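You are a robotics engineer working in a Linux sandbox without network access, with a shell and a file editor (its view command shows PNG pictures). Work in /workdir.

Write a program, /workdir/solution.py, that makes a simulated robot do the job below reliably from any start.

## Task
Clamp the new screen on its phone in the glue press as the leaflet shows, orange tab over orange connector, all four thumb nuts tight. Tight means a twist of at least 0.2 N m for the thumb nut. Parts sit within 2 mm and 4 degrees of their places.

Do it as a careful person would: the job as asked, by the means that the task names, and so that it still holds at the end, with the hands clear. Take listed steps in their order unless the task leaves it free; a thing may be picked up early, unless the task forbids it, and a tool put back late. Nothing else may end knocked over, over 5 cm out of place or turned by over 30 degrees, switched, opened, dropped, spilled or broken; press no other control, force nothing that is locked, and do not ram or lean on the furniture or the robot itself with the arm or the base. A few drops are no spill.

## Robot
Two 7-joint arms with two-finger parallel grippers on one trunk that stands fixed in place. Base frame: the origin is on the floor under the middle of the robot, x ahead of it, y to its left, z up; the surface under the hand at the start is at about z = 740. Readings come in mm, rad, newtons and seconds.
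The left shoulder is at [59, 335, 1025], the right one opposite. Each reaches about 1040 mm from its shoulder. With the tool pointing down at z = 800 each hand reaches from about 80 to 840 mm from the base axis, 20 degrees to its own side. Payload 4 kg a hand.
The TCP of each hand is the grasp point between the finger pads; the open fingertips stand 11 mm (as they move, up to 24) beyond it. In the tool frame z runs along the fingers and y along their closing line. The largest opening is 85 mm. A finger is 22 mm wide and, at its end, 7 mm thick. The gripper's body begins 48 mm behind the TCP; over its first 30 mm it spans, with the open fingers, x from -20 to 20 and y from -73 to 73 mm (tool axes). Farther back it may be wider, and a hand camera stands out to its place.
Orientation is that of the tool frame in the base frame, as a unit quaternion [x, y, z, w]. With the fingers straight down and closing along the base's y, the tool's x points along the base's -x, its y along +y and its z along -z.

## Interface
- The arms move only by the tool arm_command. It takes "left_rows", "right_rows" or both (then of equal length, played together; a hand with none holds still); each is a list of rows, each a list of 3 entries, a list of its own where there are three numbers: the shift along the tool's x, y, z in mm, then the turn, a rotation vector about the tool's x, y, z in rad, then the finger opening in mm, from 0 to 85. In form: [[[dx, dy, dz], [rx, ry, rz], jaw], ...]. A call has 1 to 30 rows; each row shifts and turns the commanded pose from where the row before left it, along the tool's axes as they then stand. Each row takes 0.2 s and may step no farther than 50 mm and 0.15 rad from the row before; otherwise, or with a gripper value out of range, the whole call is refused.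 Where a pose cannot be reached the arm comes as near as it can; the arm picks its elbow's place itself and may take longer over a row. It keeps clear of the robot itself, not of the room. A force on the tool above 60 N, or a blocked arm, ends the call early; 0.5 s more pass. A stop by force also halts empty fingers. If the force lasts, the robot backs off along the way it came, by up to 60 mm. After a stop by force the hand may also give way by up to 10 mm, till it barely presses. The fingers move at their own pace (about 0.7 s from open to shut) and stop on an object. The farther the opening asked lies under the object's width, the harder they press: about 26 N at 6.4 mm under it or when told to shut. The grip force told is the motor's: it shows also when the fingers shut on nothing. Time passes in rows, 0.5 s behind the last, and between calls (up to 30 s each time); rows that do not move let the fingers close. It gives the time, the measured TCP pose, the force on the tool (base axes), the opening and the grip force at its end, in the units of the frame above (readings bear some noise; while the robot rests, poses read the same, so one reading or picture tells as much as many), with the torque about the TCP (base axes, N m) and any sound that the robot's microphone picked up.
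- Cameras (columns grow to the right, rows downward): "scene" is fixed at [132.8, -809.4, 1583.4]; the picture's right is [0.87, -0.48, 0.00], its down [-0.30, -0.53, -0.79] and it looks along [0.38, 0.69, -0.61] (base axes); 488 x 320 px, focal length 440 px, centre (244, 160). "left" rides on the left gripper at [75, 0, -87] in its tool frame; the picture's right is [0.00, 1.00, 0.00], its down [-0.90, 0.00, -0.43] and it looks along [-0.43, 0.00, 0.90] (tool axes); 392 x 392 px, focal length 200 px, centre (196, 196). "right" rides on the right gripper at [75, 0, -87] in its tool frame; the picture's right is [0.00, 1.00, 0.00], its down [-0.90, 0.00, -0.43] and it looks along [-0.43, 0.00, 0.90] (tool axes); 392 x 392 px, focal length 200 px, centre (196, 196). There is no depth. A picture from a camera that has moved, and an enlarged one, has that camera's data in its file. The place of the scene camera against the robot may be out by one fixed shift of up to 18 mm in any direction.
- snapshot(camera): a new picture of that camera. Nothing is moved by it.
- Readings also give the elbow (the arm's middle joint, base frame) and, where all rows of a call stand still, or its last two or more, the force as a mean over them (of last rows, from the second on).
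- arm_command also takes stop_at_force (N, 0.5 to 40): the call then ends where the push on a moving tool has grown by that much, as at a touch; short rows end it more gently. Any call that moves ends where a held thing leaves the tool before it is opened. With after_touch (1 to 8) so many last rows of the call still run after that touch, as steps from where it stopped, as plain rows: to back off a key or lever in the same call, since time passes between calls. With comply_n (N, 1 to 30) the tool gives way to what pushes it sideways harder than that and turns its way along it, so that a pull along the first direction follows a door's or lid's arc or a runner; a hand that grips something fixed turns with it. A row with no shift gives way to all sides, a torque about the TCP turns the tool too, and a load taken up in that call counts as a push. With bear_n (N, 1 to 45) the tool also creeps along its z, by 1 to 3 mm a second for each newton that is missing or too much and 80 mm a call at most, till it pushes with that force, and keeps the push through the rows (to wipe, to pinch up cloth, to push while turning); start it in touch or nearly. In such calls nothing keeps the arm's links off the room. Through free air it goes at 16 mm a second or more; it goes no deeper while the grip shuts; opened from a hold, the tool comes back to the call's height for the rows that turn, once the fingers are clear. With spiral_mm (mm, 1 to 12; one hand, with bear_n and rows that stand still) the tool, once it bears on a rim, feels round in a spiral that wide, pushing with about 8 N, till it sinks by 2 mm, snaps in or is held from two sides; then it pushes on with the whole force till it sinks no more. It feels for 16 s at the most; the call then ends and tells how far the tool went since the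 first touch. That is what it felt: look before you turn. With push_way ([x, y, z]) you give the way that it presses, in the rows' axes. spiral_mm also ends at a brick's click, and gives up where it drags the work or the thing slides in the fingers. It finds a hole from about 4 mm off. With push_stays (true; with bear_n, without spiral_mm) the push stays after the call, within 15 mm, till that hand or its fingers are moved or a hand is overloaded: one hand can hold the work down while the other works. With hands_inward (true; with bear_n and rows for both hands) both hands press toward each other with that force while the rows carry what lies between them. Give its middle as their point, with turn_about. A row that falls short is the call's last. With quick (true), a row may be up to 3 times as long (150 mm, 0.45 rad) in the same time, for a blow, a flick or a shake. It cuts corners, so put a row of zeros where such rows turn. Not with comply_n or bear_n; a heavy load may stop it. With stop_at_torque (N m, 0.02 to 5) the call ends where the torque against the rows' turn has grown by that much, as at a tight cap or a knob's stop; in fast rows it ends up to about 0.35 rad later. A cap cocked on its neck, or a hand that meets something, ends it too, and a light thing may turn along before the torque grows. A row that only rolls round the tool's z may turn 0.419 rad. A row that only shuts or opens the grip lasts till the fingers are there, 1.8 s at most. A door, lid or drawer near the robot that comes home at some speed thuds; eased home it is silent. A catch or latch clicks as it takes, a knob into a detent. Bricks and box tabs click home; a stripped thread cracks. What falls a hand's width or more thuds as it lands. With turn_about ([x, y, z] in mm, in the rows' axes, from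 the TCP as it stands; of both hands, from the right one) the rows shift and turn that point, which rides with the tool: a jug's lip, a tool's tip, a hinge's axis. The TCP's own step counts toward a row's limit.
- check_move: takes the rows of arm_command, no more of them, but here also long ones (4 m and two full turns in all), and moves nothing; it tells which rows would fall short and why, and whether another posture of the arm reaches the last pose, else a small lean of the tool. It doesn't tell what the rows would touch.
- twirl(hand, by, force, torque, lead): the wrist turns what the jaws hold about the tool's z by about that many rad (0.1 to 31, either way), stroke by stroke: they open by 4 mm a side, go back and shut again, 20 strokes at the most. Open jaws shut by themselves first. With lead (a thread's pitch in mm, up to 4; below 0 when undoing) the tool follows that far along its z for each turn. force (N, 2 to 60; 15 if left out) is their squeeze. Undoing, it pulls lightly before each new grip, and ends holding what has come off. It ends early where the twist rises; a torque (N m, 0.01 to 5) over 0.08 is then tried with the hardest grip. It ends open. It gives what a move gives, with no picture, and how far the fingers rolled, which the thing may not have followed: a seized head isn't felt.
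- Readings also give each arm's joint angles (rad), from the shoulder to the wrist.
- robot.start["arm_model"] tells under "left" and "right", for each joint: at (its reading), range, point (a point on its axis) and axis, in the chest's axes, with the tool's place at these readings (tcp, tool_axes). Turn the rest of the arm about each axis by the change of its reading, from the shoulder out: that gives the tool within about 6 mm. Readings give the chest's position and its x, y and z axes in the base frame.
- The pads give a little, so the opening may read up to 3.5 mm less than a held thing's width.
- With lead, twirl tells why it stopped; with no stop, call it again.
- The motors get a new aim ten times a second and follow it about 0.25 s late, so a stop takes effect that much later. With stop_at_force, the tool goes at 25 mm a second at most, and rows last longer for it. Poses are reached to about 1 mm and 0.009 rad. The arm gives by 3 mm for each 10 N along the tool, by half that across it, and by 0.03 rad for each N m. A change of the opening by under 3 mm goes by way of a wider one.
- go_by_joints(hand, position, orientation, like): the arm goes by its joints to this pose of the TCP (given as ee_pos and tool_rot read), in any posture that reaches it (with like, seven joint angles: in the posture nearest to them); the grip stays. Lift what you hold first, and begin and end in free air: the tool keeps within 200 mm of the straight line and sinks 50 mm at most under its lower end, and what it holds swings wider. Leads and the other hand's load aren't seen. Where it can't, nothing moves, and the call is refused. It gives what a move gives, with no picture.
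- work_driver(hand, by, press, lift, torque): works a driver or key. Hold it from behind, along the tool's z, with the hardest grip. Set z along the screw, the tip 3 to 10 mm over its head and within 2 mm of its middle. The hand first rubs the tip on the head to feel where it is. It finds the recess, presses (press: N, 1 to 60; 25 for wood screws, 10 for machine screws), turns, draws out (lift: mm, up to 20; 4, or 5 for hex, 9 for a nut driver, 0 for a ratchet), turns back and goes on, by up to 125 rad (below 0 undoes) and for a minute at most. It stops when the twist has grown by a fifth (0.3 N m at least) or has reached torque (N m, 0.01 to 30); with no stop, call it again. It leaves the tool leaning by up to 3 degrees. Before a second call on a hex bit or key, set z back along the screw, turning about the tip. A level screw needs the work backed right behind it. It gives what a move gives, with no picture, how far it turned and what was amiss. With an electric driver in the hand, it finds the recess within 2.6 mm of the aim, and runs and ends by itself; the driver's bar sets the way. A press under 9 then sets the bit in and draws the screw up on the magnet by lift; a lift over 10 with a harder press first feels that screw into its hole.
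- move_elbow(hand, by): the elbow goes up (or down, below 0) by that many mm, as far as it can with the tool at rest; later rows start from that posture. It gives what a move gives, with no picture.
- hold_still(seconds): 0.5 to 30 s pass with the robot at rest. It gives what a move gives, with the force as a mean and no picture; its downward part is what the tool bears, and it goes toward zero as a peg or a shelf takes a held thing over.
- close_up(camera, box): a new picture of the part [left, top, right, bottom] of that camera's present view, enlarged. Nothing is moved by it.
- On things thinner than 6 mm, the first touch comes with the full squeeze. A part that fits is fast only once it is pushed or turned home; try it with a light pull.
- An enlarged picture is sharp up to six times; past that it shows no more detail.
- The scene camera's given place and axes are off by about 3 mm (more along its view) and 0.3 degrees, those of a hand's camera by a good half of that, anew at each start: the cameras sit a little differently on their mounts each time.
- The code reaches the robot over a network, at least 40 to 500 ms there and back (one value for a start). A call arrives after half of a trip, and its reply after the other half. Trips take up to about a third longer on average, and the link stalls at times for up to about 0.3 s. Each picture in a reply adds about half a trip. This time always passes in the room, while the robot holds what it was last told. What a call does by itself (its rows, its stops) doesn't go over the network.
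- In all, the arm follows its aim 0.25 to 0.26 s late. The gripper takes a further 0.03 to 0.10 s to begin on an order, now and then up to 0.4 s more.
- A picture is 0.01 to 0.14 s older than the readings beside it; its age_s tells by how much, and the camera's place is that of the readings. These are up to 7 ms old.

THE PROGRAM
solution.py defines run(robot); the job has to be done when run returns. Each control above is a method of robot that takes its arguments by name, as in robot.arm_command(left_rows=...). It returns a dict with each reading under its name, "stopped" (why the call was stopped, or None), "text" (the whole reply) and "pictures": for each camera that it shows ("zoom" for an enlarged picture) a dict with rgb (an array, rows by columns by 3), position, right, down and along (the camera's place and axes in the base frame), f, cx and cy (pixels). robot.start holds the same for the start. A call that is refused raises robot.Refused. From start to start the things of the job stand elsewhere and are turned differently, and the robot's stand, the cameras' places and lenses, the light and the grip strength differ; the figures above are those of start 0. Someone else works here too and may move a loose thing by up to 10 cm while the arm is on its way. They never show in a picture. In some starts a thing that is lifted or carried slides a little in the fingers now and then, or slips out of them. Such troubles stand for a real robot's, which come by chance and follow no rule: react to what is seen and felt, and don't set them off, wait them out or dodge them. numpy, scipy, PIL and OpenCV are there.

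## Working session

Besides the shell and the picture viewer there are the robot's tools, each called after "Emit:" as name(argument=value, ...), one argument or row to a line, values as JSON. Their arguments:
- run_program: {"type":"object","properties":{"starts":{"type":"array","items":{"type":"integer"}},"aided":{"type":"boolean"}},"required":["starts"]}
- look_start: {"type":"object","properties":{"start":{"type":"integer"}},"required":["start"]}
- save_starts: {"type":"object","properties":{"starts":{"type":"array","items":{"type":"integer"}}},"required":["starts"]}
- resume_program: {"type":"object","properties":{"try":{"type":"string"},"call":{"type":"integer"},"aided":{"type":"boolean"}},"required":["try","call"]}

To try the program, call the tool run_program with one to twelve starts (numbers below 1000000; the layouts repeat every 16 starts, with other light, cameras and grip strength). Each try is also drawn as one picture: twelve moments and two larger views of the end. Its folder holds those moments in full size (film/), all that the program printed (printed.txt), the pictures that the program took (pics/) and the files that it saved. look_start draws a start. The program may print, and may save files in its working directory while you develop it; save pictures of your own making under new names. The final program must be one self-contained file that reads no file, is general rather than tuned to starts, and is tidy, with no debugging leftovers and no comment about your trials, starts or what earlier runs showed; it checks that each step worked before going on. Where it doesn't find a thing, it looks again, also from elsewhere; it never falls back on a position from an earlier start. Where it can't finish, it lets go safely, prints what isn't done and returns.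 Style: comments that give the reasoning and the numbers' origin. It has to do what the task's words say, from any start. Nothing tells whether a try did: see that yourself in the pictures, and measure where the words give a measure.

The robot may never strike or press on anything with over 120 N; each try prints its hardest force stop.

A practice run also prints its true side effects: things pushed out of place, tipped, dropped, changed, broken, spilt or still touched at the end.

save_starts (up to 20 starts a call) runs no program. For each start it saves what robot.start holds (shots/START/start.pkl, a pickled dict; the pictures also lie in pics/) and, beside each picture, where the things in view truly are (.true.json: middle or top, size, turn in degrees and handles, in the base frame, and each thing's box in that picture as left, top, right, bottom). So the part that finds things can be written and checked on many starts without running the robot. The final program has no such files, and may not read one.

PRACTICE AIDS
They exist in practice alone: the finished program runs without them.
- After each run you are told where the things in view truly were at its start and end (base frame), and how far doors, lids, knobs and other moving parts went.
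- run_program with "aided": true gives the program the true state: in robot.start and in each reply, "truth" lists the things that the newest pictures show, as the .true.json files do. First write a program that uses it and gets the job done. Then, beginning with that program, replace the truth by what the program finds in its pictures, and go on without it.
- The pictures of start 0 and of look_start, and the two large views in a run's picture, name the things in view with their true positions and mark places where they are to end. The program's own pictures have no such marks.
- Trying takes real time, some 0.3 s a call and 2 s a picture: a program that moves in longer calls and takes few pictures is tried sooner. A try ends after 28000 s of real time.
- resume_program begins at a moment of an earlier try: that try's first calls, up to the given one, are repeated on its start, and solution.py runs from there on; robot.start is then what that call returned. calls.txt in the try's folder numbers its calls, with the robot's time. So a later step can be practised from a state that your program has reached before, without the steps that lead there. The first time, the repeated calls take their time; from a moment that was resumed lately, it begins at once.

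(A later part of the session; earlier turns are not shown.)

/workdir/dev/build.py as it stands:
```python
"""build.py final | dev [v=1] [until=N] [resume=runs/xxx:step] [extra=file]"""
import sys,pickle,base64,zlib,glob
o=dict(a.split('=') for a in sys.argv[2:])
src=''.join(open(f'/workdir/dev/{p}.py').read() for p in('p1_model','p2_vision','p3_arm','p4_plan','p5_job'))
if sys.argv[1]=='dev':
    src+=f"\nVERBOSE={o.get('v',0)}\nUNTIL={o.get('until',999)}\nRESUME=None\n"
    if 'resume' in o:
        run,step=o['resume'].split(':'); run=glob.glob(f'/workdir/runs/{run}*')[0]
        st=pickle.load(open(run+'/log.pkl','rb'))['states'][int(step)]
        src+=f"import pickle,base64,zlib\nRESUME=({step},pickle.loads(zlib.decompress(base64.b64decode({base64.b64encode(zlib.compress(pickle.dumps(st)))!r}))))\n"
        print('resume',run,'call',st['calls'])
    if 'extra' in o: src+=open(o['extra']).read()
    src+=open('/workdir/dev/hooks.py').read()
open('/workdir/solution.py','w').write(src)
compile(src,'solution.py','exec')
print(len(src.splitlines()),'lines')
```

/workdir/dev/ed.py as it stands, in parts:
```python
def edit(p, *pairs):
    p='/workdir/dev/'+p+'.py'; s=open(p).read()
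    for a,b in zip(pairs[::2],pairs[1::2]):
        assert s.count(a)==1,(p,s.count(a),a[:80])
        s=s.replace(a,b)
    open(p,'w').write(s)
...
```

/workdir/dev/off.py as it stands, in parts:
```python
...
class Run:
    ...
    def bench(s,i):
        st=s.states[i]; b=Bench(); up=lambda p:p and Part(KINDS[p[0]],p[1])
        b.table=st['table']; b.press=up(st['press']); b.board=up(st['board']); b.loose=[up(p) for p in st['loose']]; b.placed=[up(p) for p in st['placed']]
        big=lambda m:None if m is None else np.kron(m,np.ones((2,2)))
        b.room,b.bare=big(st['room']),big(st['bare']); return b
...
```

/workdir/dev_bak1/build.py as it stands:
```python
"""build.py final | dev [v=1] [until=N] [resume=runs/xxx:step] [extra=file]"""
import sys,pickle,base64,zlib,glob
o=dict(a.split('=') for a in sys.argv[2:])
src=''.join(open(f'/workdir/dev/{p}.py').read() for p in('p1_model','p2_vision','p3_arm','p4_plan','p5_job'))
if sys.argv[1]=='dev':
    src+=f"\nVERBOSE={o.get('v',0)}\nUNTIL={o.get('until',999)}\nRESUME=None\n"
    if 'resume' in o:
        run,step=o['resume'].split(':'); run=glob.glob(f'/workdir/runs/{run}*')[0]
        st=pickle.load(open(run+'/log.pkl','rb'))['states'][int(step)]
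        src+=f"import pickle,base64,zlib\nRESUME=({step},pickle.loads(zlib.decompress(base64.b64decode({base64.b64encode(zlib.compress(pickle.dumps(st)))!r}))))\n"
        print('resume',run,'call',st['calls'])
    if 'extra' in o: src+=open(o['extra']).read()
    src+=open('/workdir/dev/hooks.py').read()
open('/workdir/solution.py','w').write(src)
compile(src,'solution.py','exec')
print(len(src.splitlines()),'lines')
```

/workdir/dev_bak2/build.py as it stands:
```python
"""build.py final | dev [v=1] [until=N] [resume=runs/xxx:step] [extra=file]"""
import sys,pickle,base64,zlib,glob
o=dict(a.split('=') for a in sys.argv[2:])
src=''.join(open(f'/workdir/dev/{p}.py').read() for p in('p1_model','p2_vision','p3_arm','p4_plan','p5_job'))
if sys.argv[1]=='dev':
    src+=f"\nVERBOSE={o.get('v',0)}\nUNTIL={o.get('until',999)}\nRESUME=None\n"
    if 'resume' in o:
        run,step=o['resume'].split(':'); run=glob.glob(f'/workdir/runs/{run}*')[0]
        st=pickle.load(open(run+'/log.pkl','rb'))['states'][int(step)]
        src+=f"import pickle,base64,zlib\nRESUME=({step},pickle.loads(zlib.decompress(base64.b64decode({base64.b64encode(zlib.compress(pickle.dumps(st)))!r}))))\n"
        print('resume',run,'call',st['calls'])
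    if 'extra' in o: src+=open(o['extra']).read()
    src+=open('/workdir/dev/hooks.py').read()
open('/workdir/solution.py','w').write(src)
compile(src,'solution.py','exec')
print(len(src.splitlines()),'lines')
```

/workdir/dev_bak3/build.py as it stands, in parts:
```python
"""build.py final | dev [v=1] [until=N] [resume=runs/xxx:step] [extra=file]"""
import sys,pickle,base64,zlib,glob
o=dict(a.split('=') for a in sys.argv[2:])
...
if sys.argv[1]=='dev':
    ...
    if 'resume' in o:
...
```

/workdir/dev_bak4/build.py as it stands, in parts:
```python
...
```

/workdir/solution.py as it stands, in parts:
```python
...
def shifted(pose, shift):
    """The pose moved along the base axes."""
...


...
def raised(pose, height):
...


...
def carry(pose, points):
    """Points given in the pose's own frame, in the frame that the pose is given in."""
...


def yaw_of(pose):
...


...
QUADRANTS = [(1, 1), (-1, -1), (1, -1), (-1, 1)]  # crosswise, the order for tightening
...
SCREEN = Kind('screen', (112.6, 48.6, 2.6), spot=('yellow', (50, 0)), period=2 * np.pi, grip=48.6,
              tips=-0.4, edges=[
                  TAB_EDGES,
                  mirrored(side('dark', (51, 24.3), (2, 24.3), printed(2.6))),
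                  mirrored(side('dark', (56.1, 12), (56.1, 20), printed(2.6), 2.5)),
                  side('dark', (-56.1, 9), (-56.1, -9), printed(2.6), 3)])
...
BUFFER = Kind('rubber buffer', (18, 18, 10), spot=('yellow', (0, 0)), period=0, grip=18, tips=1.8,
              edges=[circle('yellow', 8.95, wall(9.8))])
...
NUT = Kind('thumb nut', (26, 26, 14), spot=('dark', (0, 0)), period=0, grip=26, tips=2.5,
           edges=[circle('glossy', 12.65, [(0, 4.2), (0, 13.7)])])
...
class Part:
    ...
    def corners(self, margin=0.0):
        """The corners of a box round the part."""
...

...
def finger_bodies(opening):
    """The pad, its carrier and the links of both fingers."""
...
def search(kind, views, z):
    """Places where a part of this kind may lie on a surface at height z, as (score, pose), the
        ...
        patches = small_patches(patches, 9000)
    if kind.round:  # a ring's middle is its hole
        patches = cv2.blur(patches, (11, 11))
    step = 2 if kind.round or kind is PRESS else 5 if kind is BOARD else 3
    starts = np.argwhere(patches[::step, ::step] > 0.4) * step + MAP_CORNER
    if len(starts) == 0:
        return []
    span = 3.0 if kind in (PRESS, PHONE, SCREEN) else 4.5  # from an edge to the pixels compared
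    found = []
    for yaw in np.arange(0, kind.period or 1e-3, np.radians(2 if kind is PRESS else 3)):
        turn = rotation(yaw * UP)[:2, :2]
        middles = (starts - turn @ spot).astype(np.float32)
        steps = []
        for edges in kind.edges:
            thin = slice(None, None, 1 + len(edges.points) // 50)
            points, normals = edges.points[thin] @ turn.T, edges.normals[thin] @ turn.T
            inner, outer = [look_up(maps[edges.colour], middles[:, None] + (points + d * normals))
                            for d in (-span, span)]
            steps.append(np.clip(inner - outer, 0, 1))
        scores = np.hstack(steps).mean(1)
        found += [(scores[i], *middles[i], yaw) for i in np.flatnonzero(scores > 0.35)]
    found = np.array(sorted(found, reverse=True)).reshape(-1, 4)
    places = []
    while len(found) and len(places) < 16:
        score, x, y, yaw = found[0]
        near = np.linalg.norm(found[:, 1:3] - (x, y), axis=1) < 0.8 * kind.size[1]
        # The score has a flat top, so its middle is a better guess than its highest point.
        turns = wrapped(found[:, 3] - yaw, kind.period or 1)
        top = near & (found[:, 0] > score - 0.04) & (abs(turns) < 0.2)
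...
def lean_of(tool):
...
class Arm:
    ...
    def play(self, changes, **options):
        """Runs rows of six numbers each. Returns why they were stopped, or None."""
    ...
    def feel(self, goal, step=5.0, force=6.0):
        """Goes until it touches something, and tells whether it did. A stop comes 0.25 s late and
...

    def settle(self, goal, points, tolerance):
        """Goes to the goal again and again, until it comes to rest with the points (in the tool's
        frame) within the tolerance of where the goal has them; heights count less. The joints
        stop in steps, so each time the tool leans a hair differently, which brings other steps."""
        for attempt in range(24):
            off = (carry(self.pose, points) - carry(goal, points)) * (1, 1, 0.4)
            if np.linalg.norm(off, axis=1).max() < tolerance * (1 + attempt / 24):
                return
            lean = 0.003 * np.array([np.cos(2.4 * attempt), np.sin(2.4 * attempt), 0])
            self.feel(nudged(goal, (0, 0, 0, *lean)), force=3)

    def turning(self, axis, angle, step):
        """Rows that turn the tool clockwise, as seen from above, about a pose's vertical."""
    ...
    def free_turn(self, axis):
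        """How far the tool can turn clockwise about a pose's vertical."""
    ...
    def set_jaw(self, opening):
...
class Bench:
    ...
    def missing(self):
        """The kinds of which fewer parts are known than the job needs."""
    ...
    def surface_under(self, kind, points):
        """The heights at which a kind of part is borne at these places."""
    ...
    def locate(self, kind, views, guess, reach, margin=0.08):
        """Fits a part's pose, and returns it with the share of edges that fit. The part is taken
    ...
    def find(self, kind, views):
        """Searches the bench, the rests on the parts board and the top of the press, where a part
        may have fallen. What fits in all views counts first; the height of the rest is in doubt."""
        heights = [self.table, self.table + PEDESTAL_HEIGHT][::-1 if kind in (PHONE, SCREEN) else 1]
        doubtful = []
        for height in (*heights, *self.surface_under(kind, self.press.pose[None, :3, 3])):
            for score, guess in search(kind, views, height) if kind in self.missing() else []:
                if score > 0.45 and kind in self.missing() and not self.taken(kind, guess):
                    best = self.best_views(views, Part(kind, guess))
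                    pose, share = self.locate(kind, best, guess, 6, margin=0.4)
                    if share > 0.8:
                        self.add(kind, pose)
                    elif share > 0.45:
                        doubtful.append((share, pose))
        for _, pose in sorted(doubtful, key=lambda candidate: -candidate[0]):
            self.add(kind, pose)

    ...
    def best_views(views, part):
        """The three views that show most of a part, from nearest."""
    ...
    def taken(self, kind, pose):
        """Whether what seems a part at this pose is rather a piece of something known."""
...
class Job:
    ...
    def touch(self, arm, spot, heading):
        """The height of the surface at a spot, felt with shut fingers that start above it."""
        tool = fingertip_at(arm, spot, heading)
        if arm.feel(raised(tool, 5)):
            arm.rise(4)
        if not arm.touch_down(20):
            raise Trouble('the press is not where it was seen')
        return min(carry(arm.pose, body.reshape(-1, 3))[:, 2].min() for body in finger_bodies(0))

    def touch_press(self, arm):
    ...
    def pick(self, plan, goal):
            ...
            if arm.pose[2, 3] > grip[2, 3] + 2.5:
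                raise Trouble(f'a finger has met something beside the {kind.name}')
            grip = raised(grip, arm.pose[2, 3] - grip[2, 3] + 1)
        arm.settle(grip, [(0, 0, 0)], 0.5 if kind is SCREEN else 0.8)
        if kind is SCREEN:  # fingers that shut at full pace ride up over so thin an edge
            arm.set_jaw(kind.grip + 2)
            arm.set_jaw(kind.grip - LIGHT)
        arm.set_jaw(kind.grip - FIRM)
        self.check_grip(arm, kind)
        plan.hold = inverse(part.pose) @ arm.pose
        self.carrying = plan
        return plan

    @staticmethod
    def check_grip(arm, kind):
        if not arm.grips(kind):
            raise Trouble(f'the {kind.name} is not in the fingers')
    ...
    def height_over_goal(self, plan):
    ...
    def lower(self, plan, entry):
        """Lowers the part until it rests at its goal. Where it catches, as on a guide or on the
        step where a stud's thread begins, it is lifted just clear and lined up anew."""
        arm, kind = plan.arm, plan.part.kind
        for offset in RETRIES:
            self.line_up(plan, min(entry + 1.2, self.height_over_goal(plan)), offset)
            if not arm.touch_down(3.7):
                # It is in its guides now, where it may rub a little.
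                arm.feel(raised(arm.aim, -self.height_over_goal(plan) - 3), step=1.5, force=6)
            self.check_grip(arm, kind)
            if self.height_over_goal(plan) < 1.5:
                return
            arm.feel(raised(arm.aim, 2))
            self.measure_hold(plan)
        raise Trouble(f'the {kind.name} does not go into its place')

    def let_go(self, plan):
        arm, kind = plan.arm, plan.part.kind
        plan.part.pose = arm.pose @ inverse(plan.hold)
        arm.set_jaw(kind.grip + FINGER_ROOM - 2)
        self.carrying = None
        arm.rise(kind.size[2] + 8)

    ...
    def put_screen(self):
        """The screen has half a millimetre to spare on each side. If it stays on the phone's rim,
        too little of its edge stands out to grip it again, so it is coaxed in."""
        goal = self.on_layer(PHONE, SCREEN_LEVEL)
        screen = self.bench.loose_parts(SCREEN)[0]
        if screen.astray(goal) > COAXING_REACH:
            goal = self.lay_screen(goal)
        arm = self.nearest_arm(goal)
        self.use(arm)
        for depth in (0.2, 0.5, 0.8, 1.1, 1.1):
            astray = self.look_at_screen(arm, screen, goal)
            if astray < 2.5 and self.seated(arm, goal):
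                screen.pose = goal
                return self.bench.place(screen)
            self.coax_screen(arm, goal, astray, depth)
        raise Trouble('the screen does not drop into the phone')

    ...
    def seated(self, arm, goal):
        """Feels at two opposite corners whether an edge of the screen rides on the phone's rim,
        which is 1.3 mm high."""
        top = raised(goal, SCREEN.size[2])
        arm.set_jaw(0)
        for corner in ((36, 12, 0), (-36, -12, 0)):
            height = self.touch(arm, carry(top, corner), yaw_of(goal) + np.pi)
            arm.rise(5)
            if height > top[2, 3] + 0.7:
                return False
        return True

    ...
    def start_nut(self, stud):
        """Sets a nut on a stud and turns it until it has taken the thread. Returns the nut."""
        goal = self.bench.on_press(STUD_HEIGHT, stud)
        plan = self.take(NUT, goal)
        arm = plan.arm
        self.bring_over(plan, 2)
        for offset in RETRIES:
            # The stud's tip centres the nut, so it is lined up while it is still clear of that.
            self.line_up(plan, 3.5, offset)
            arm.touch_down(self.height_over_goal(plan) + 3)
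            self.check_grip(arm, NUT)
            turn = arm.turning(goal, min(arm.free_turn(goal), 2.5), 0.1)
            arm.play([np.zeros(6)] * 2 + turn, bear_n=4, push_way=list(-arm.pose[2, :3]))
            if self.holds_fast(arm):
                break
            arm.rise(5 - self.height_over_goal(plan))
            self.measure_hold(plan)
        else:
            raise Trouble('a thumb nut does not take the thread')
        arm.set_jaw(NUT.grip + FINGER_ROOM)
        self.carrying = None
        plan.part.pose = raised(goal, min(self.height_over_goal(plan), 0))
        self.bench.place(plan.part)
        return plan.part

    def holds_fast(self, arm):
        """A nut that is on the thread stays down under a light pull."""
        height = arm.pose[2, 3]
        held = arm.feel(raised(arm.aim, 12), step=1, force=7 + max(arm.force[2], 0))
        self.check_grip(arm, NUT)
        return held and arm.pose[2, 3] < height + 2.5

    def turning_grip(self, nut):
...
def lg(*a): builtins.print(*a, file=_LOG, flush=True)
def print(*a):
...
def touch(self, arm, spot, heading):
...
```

View /workdir/pics/m1.png

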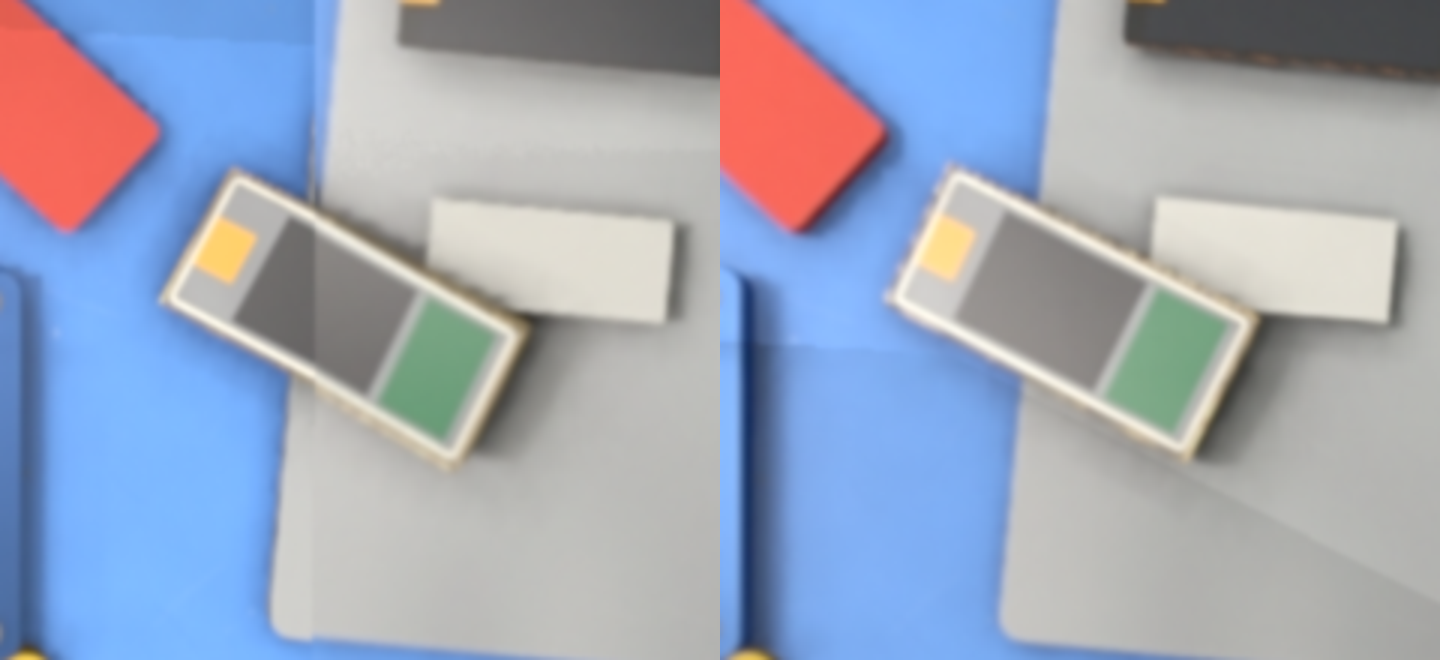

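```bash
cd /workdir; cp -r dev dev_bak5; cat > /tmp/e1.py <<'E'
import sys; sys.path.insert(0,'/workdir/dev'); from ed import *
edit('p2_vision', "for i in np.flatnonzero(scores > 0.35)]", "for i in np.flatnonzero(scores > least)]",
"""    found = []
    for yaw in np.arange(0, kind.period or 1e-3""","""    least = 0.45 if kind.round else 0.3  # a glare may wash out half of a large part's edges
    found = []
    for yaw in np.arange(0, kind.period or 1e-3""")
edit('p4_plan', """            for score, guess in search(kind, views, height) if kind in self.missing() else []:
                if score > 0.45 and kind in self.missing() and not self.taken(kind, guess):
                    best = self.best_views(views, Part(kind, guess))
                    pose, share = self.locate(kind, best, guess, 6, margin=0.4)
                    if share > 0.8:
""","""            for _, guess in search(kind, views, height) if kind in self.missing() else []:
                if kind in self.missing() and not self.taken(kind, guess):
                    best = self.best_views(views, Part(kind, guess))
                    pose, share = self.locate(kind, best, guess, 6, margin=0.4)
                    # A part may lie on another loose one, but it doesn't float.
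                    if pose[2, 3] > self.surface_under(kind, Part(kind, pose).corners()).max() + 15:
                        continue
                    if share > 0.8:
""")
edit('p5_job', """            if astray < 2.5 and self.seated(arm, goal):""", """            if self.seated(arm, goal):""",
'''        """Feels at two opposite corners whether an edge of the screen rides on the phone's rim,
        which is 1.3 mm high."""
        top = raised(goal, SCREEN.size[2])
        arm.set_jaw(0)
        for corner in ((36, 12, 0), (-36, -12, 0)):
            height = self.touch(arm, carry(top, corner), yaw_of(goal) + np.pi)
''','''        """Feels at all four corners whether an edge of the screen rides on the phone's rim, which
        is 1.3 mm high. A picture can't tell that."""
        top = raised(goal, SCREEN.size[2])
        arm.set_jaw(0)
        for a, b in QUADRANTS:
            height = self.touch(arm, carry(top, (36 * a, 12 * b, 0)), yaw_of(goal) + np.pi)
''',
'''        height = arm.pose[2, 3]
        held = arm.feel(raised(arm.aim, 12), step=1, force=7 + max(arm.force[2], 0))
        self.check_grip(arm, NUT)
        return held and arm.pose[2, 3] < height + 2.5
''','''        height = arm.pose[2, 3]
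        arm.feel(raised(arm.aim, 12), step=1, force=7 + max(arm.force[2], 0))
        self.check_grip(arm, NUT)
        return arm.pose[2, 3] < height + 2.5
''',
'''        """Lowers the part until it rests at its goal. Where it catches, as on a guide or on the
        step where a stud's thread begins, it is lifted just clear and lined up anew."""
''','''        """Lowers the part until it rests at its goal. Where it catches, as on a guide, it is lifted
        just clear and lined up anew."""
''',
'''            self.check_grip(arm, kind)
            if self.height_over_goal(plan) < 1.5:
                return
            arm.feel(raised(arm.aim, 2))
''','''            self.check_grip(arm, kind)
            # A buffer has about 0.3 mm of play at the step where its stud's thread begins.
            if kind is BUFFER and entry and not self.is_down(plan):
                self.wiggle_down(plan)
            if self.is_down(plan):
                return
            arm.feel(raised(arm.aim, 2))
''',
'''    def let_go(self, plan):
''','''    def is_down(self, plan):
        """A part that has slid up between the fingers is as low as it gets when they touch."""
        return min(self.height_over_goal(plan), plan.arm.lowest() - plan.goal[2, 3] + 0.8) < 1.5

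    def wiggle_down(self, plan):
        plan.arm.bear_down([np.zeros(6)] * 2, spiral_mm=2)

    def let_go(self, plan):
''',
'''        return min(carry(arm.pose, body.reshape(-1, 3))[:, 2].min() for body in finger_bodies(0))
''','''        return arm.lowest()
''',
'''            turn = arm.turning(goal, min(arm.free_turn(goal), 2.5), 0.1)
            arm.play([np.zeros(6)] * 2 + turn, bear_n=4, push_way=list(-arm.pose[2, :3]))
''','''            turn = arm.turning(goal, min(arm.free_turn(goal), 2.5), 0.1)
            arm.bear_down([np.zeros(6)] * 2 + turn)
''')
edit('p3_arm', '''    def settle(self, goal, points, tolerance):
''','''    def bear_down(self, changes, **options):
        """Runs rows while the tool presses straight down with 4 N."""
        self.play(changes, bear_n=4, push_way=list(-self.pose[2, :3]), **options)

    def lowest(self):
        """The height of the fingertips."""
        return carry(self.pose, np.reshape(finger_bodies(self.width), (-1, 3)))[:, 2].min()

    def settle(self, goal, points, tolerance):
''')
E
python3 /tmp/e1.py; cat dev/x4.py; cat > dev/x5.py <<'E'

# ---- experiment: buffers are aimed 0.8 mm off
X5 = dict(n=0)
_lower = Job.lower
def lower(self, plan, entry):
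    if plan.part.kind is not BUFFER or not entry: return _lower(self, plan, entry)
    X5['n'] += 1; a = 2.4 * X5['n'] + self.bench.press.pose[0, 3]
    goal = plan.goal; plan.goal = shifted(goal, 0.8 * np.array([np.cos(a), np.sin(a), 0]))
    lg('   X5 goal', goal[:3, 3], 'aimed', plan.goal[:3, 3])
    try: _lower(self, plan, entry)
    finally: plan.goal = goal
Job.lower = lower
def wiggle_down(self, plan):
    arm = plan.arm; h = self.height_over_goal(plan)
    if X5['n'] % 2:
        arm.bear_down([np.zeros(6)] * 2, spiral_mm=2); how = 'spiral'
    else:
        angles = np.arange(29) * 0.7
        pts = np.linspace(0, 1.6, 29)[:, None] * np.stack([np.cos(angles), np.sin(angles), 0 * angles], 1)
        pts = np.vstack([pts, [0, 0, 0]])
        arm.bear_down([np.r_[s @ arm.aim[:3, :3], 0, 0, 0] for s in np.diff(pts, axis=0)]); how = 'own'
    print(f'{how} {h:.1f} -> {self.height_over_goal(plan):.1f} F{arm.force} lean {np.degrees(np.linalg.norm(lean_of(arm.pose))):.0f}')
Job.wiggle_down = wiggle_down
E
python3 dev/build.py dev v=1 until=10 extra=dev/x5.py; grep -n "finger_bodies(0)\|def tip_reach" solution.py
```

```text
# experiment: lay the screen off its place, to exercise the coaxing
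_line_up = Job.line_up
def _off_line_up(self, plan, height, offset=(0, 0), tolerance=0.5):
    if plan.part.kind is SCREEN and not hasattr(self, 'was_off'):
        self.was_off = True
        rng = np.random.default_rng(int(abs(self.bench.press.pose[0, 3]) * 1000))
        k = rng.choice([1, 1, 3])
        off = level_pose(rng.uniform(-2, 2) * k, rng.uniform(-1.5, 1.5) * k, 0, rng.uniform(-0.025, 0.025) * k)
        print('screen off', off[:2, 3], np.degrees(yaw_of(off)).round(1))
        goal = plan.goal; plan.goal = goal @ off
        _line_up(self, plan, height, offset, 0.5); plan.goal = goal
    else:
        _line_up(self, plan, height, offset, tolerance)
Job.line_up = _off_line_up
_las = Job.look_at_screen
def _look(self, arm, screen, goal):
    a = _las(self, arm, screen, goal); print('astray', round(a, 1), change_between(goal, screen.pose)[[0, 1, 5]] * [1, 1, 57]); return a
Job.look_at_screen = _look
1995 lines
288:def tip_reach(opening):
```

```bash
cd /workdir; python3 dev/build.py dev v=1 extra=dev/x5.py
```

```text
1995 lines
```

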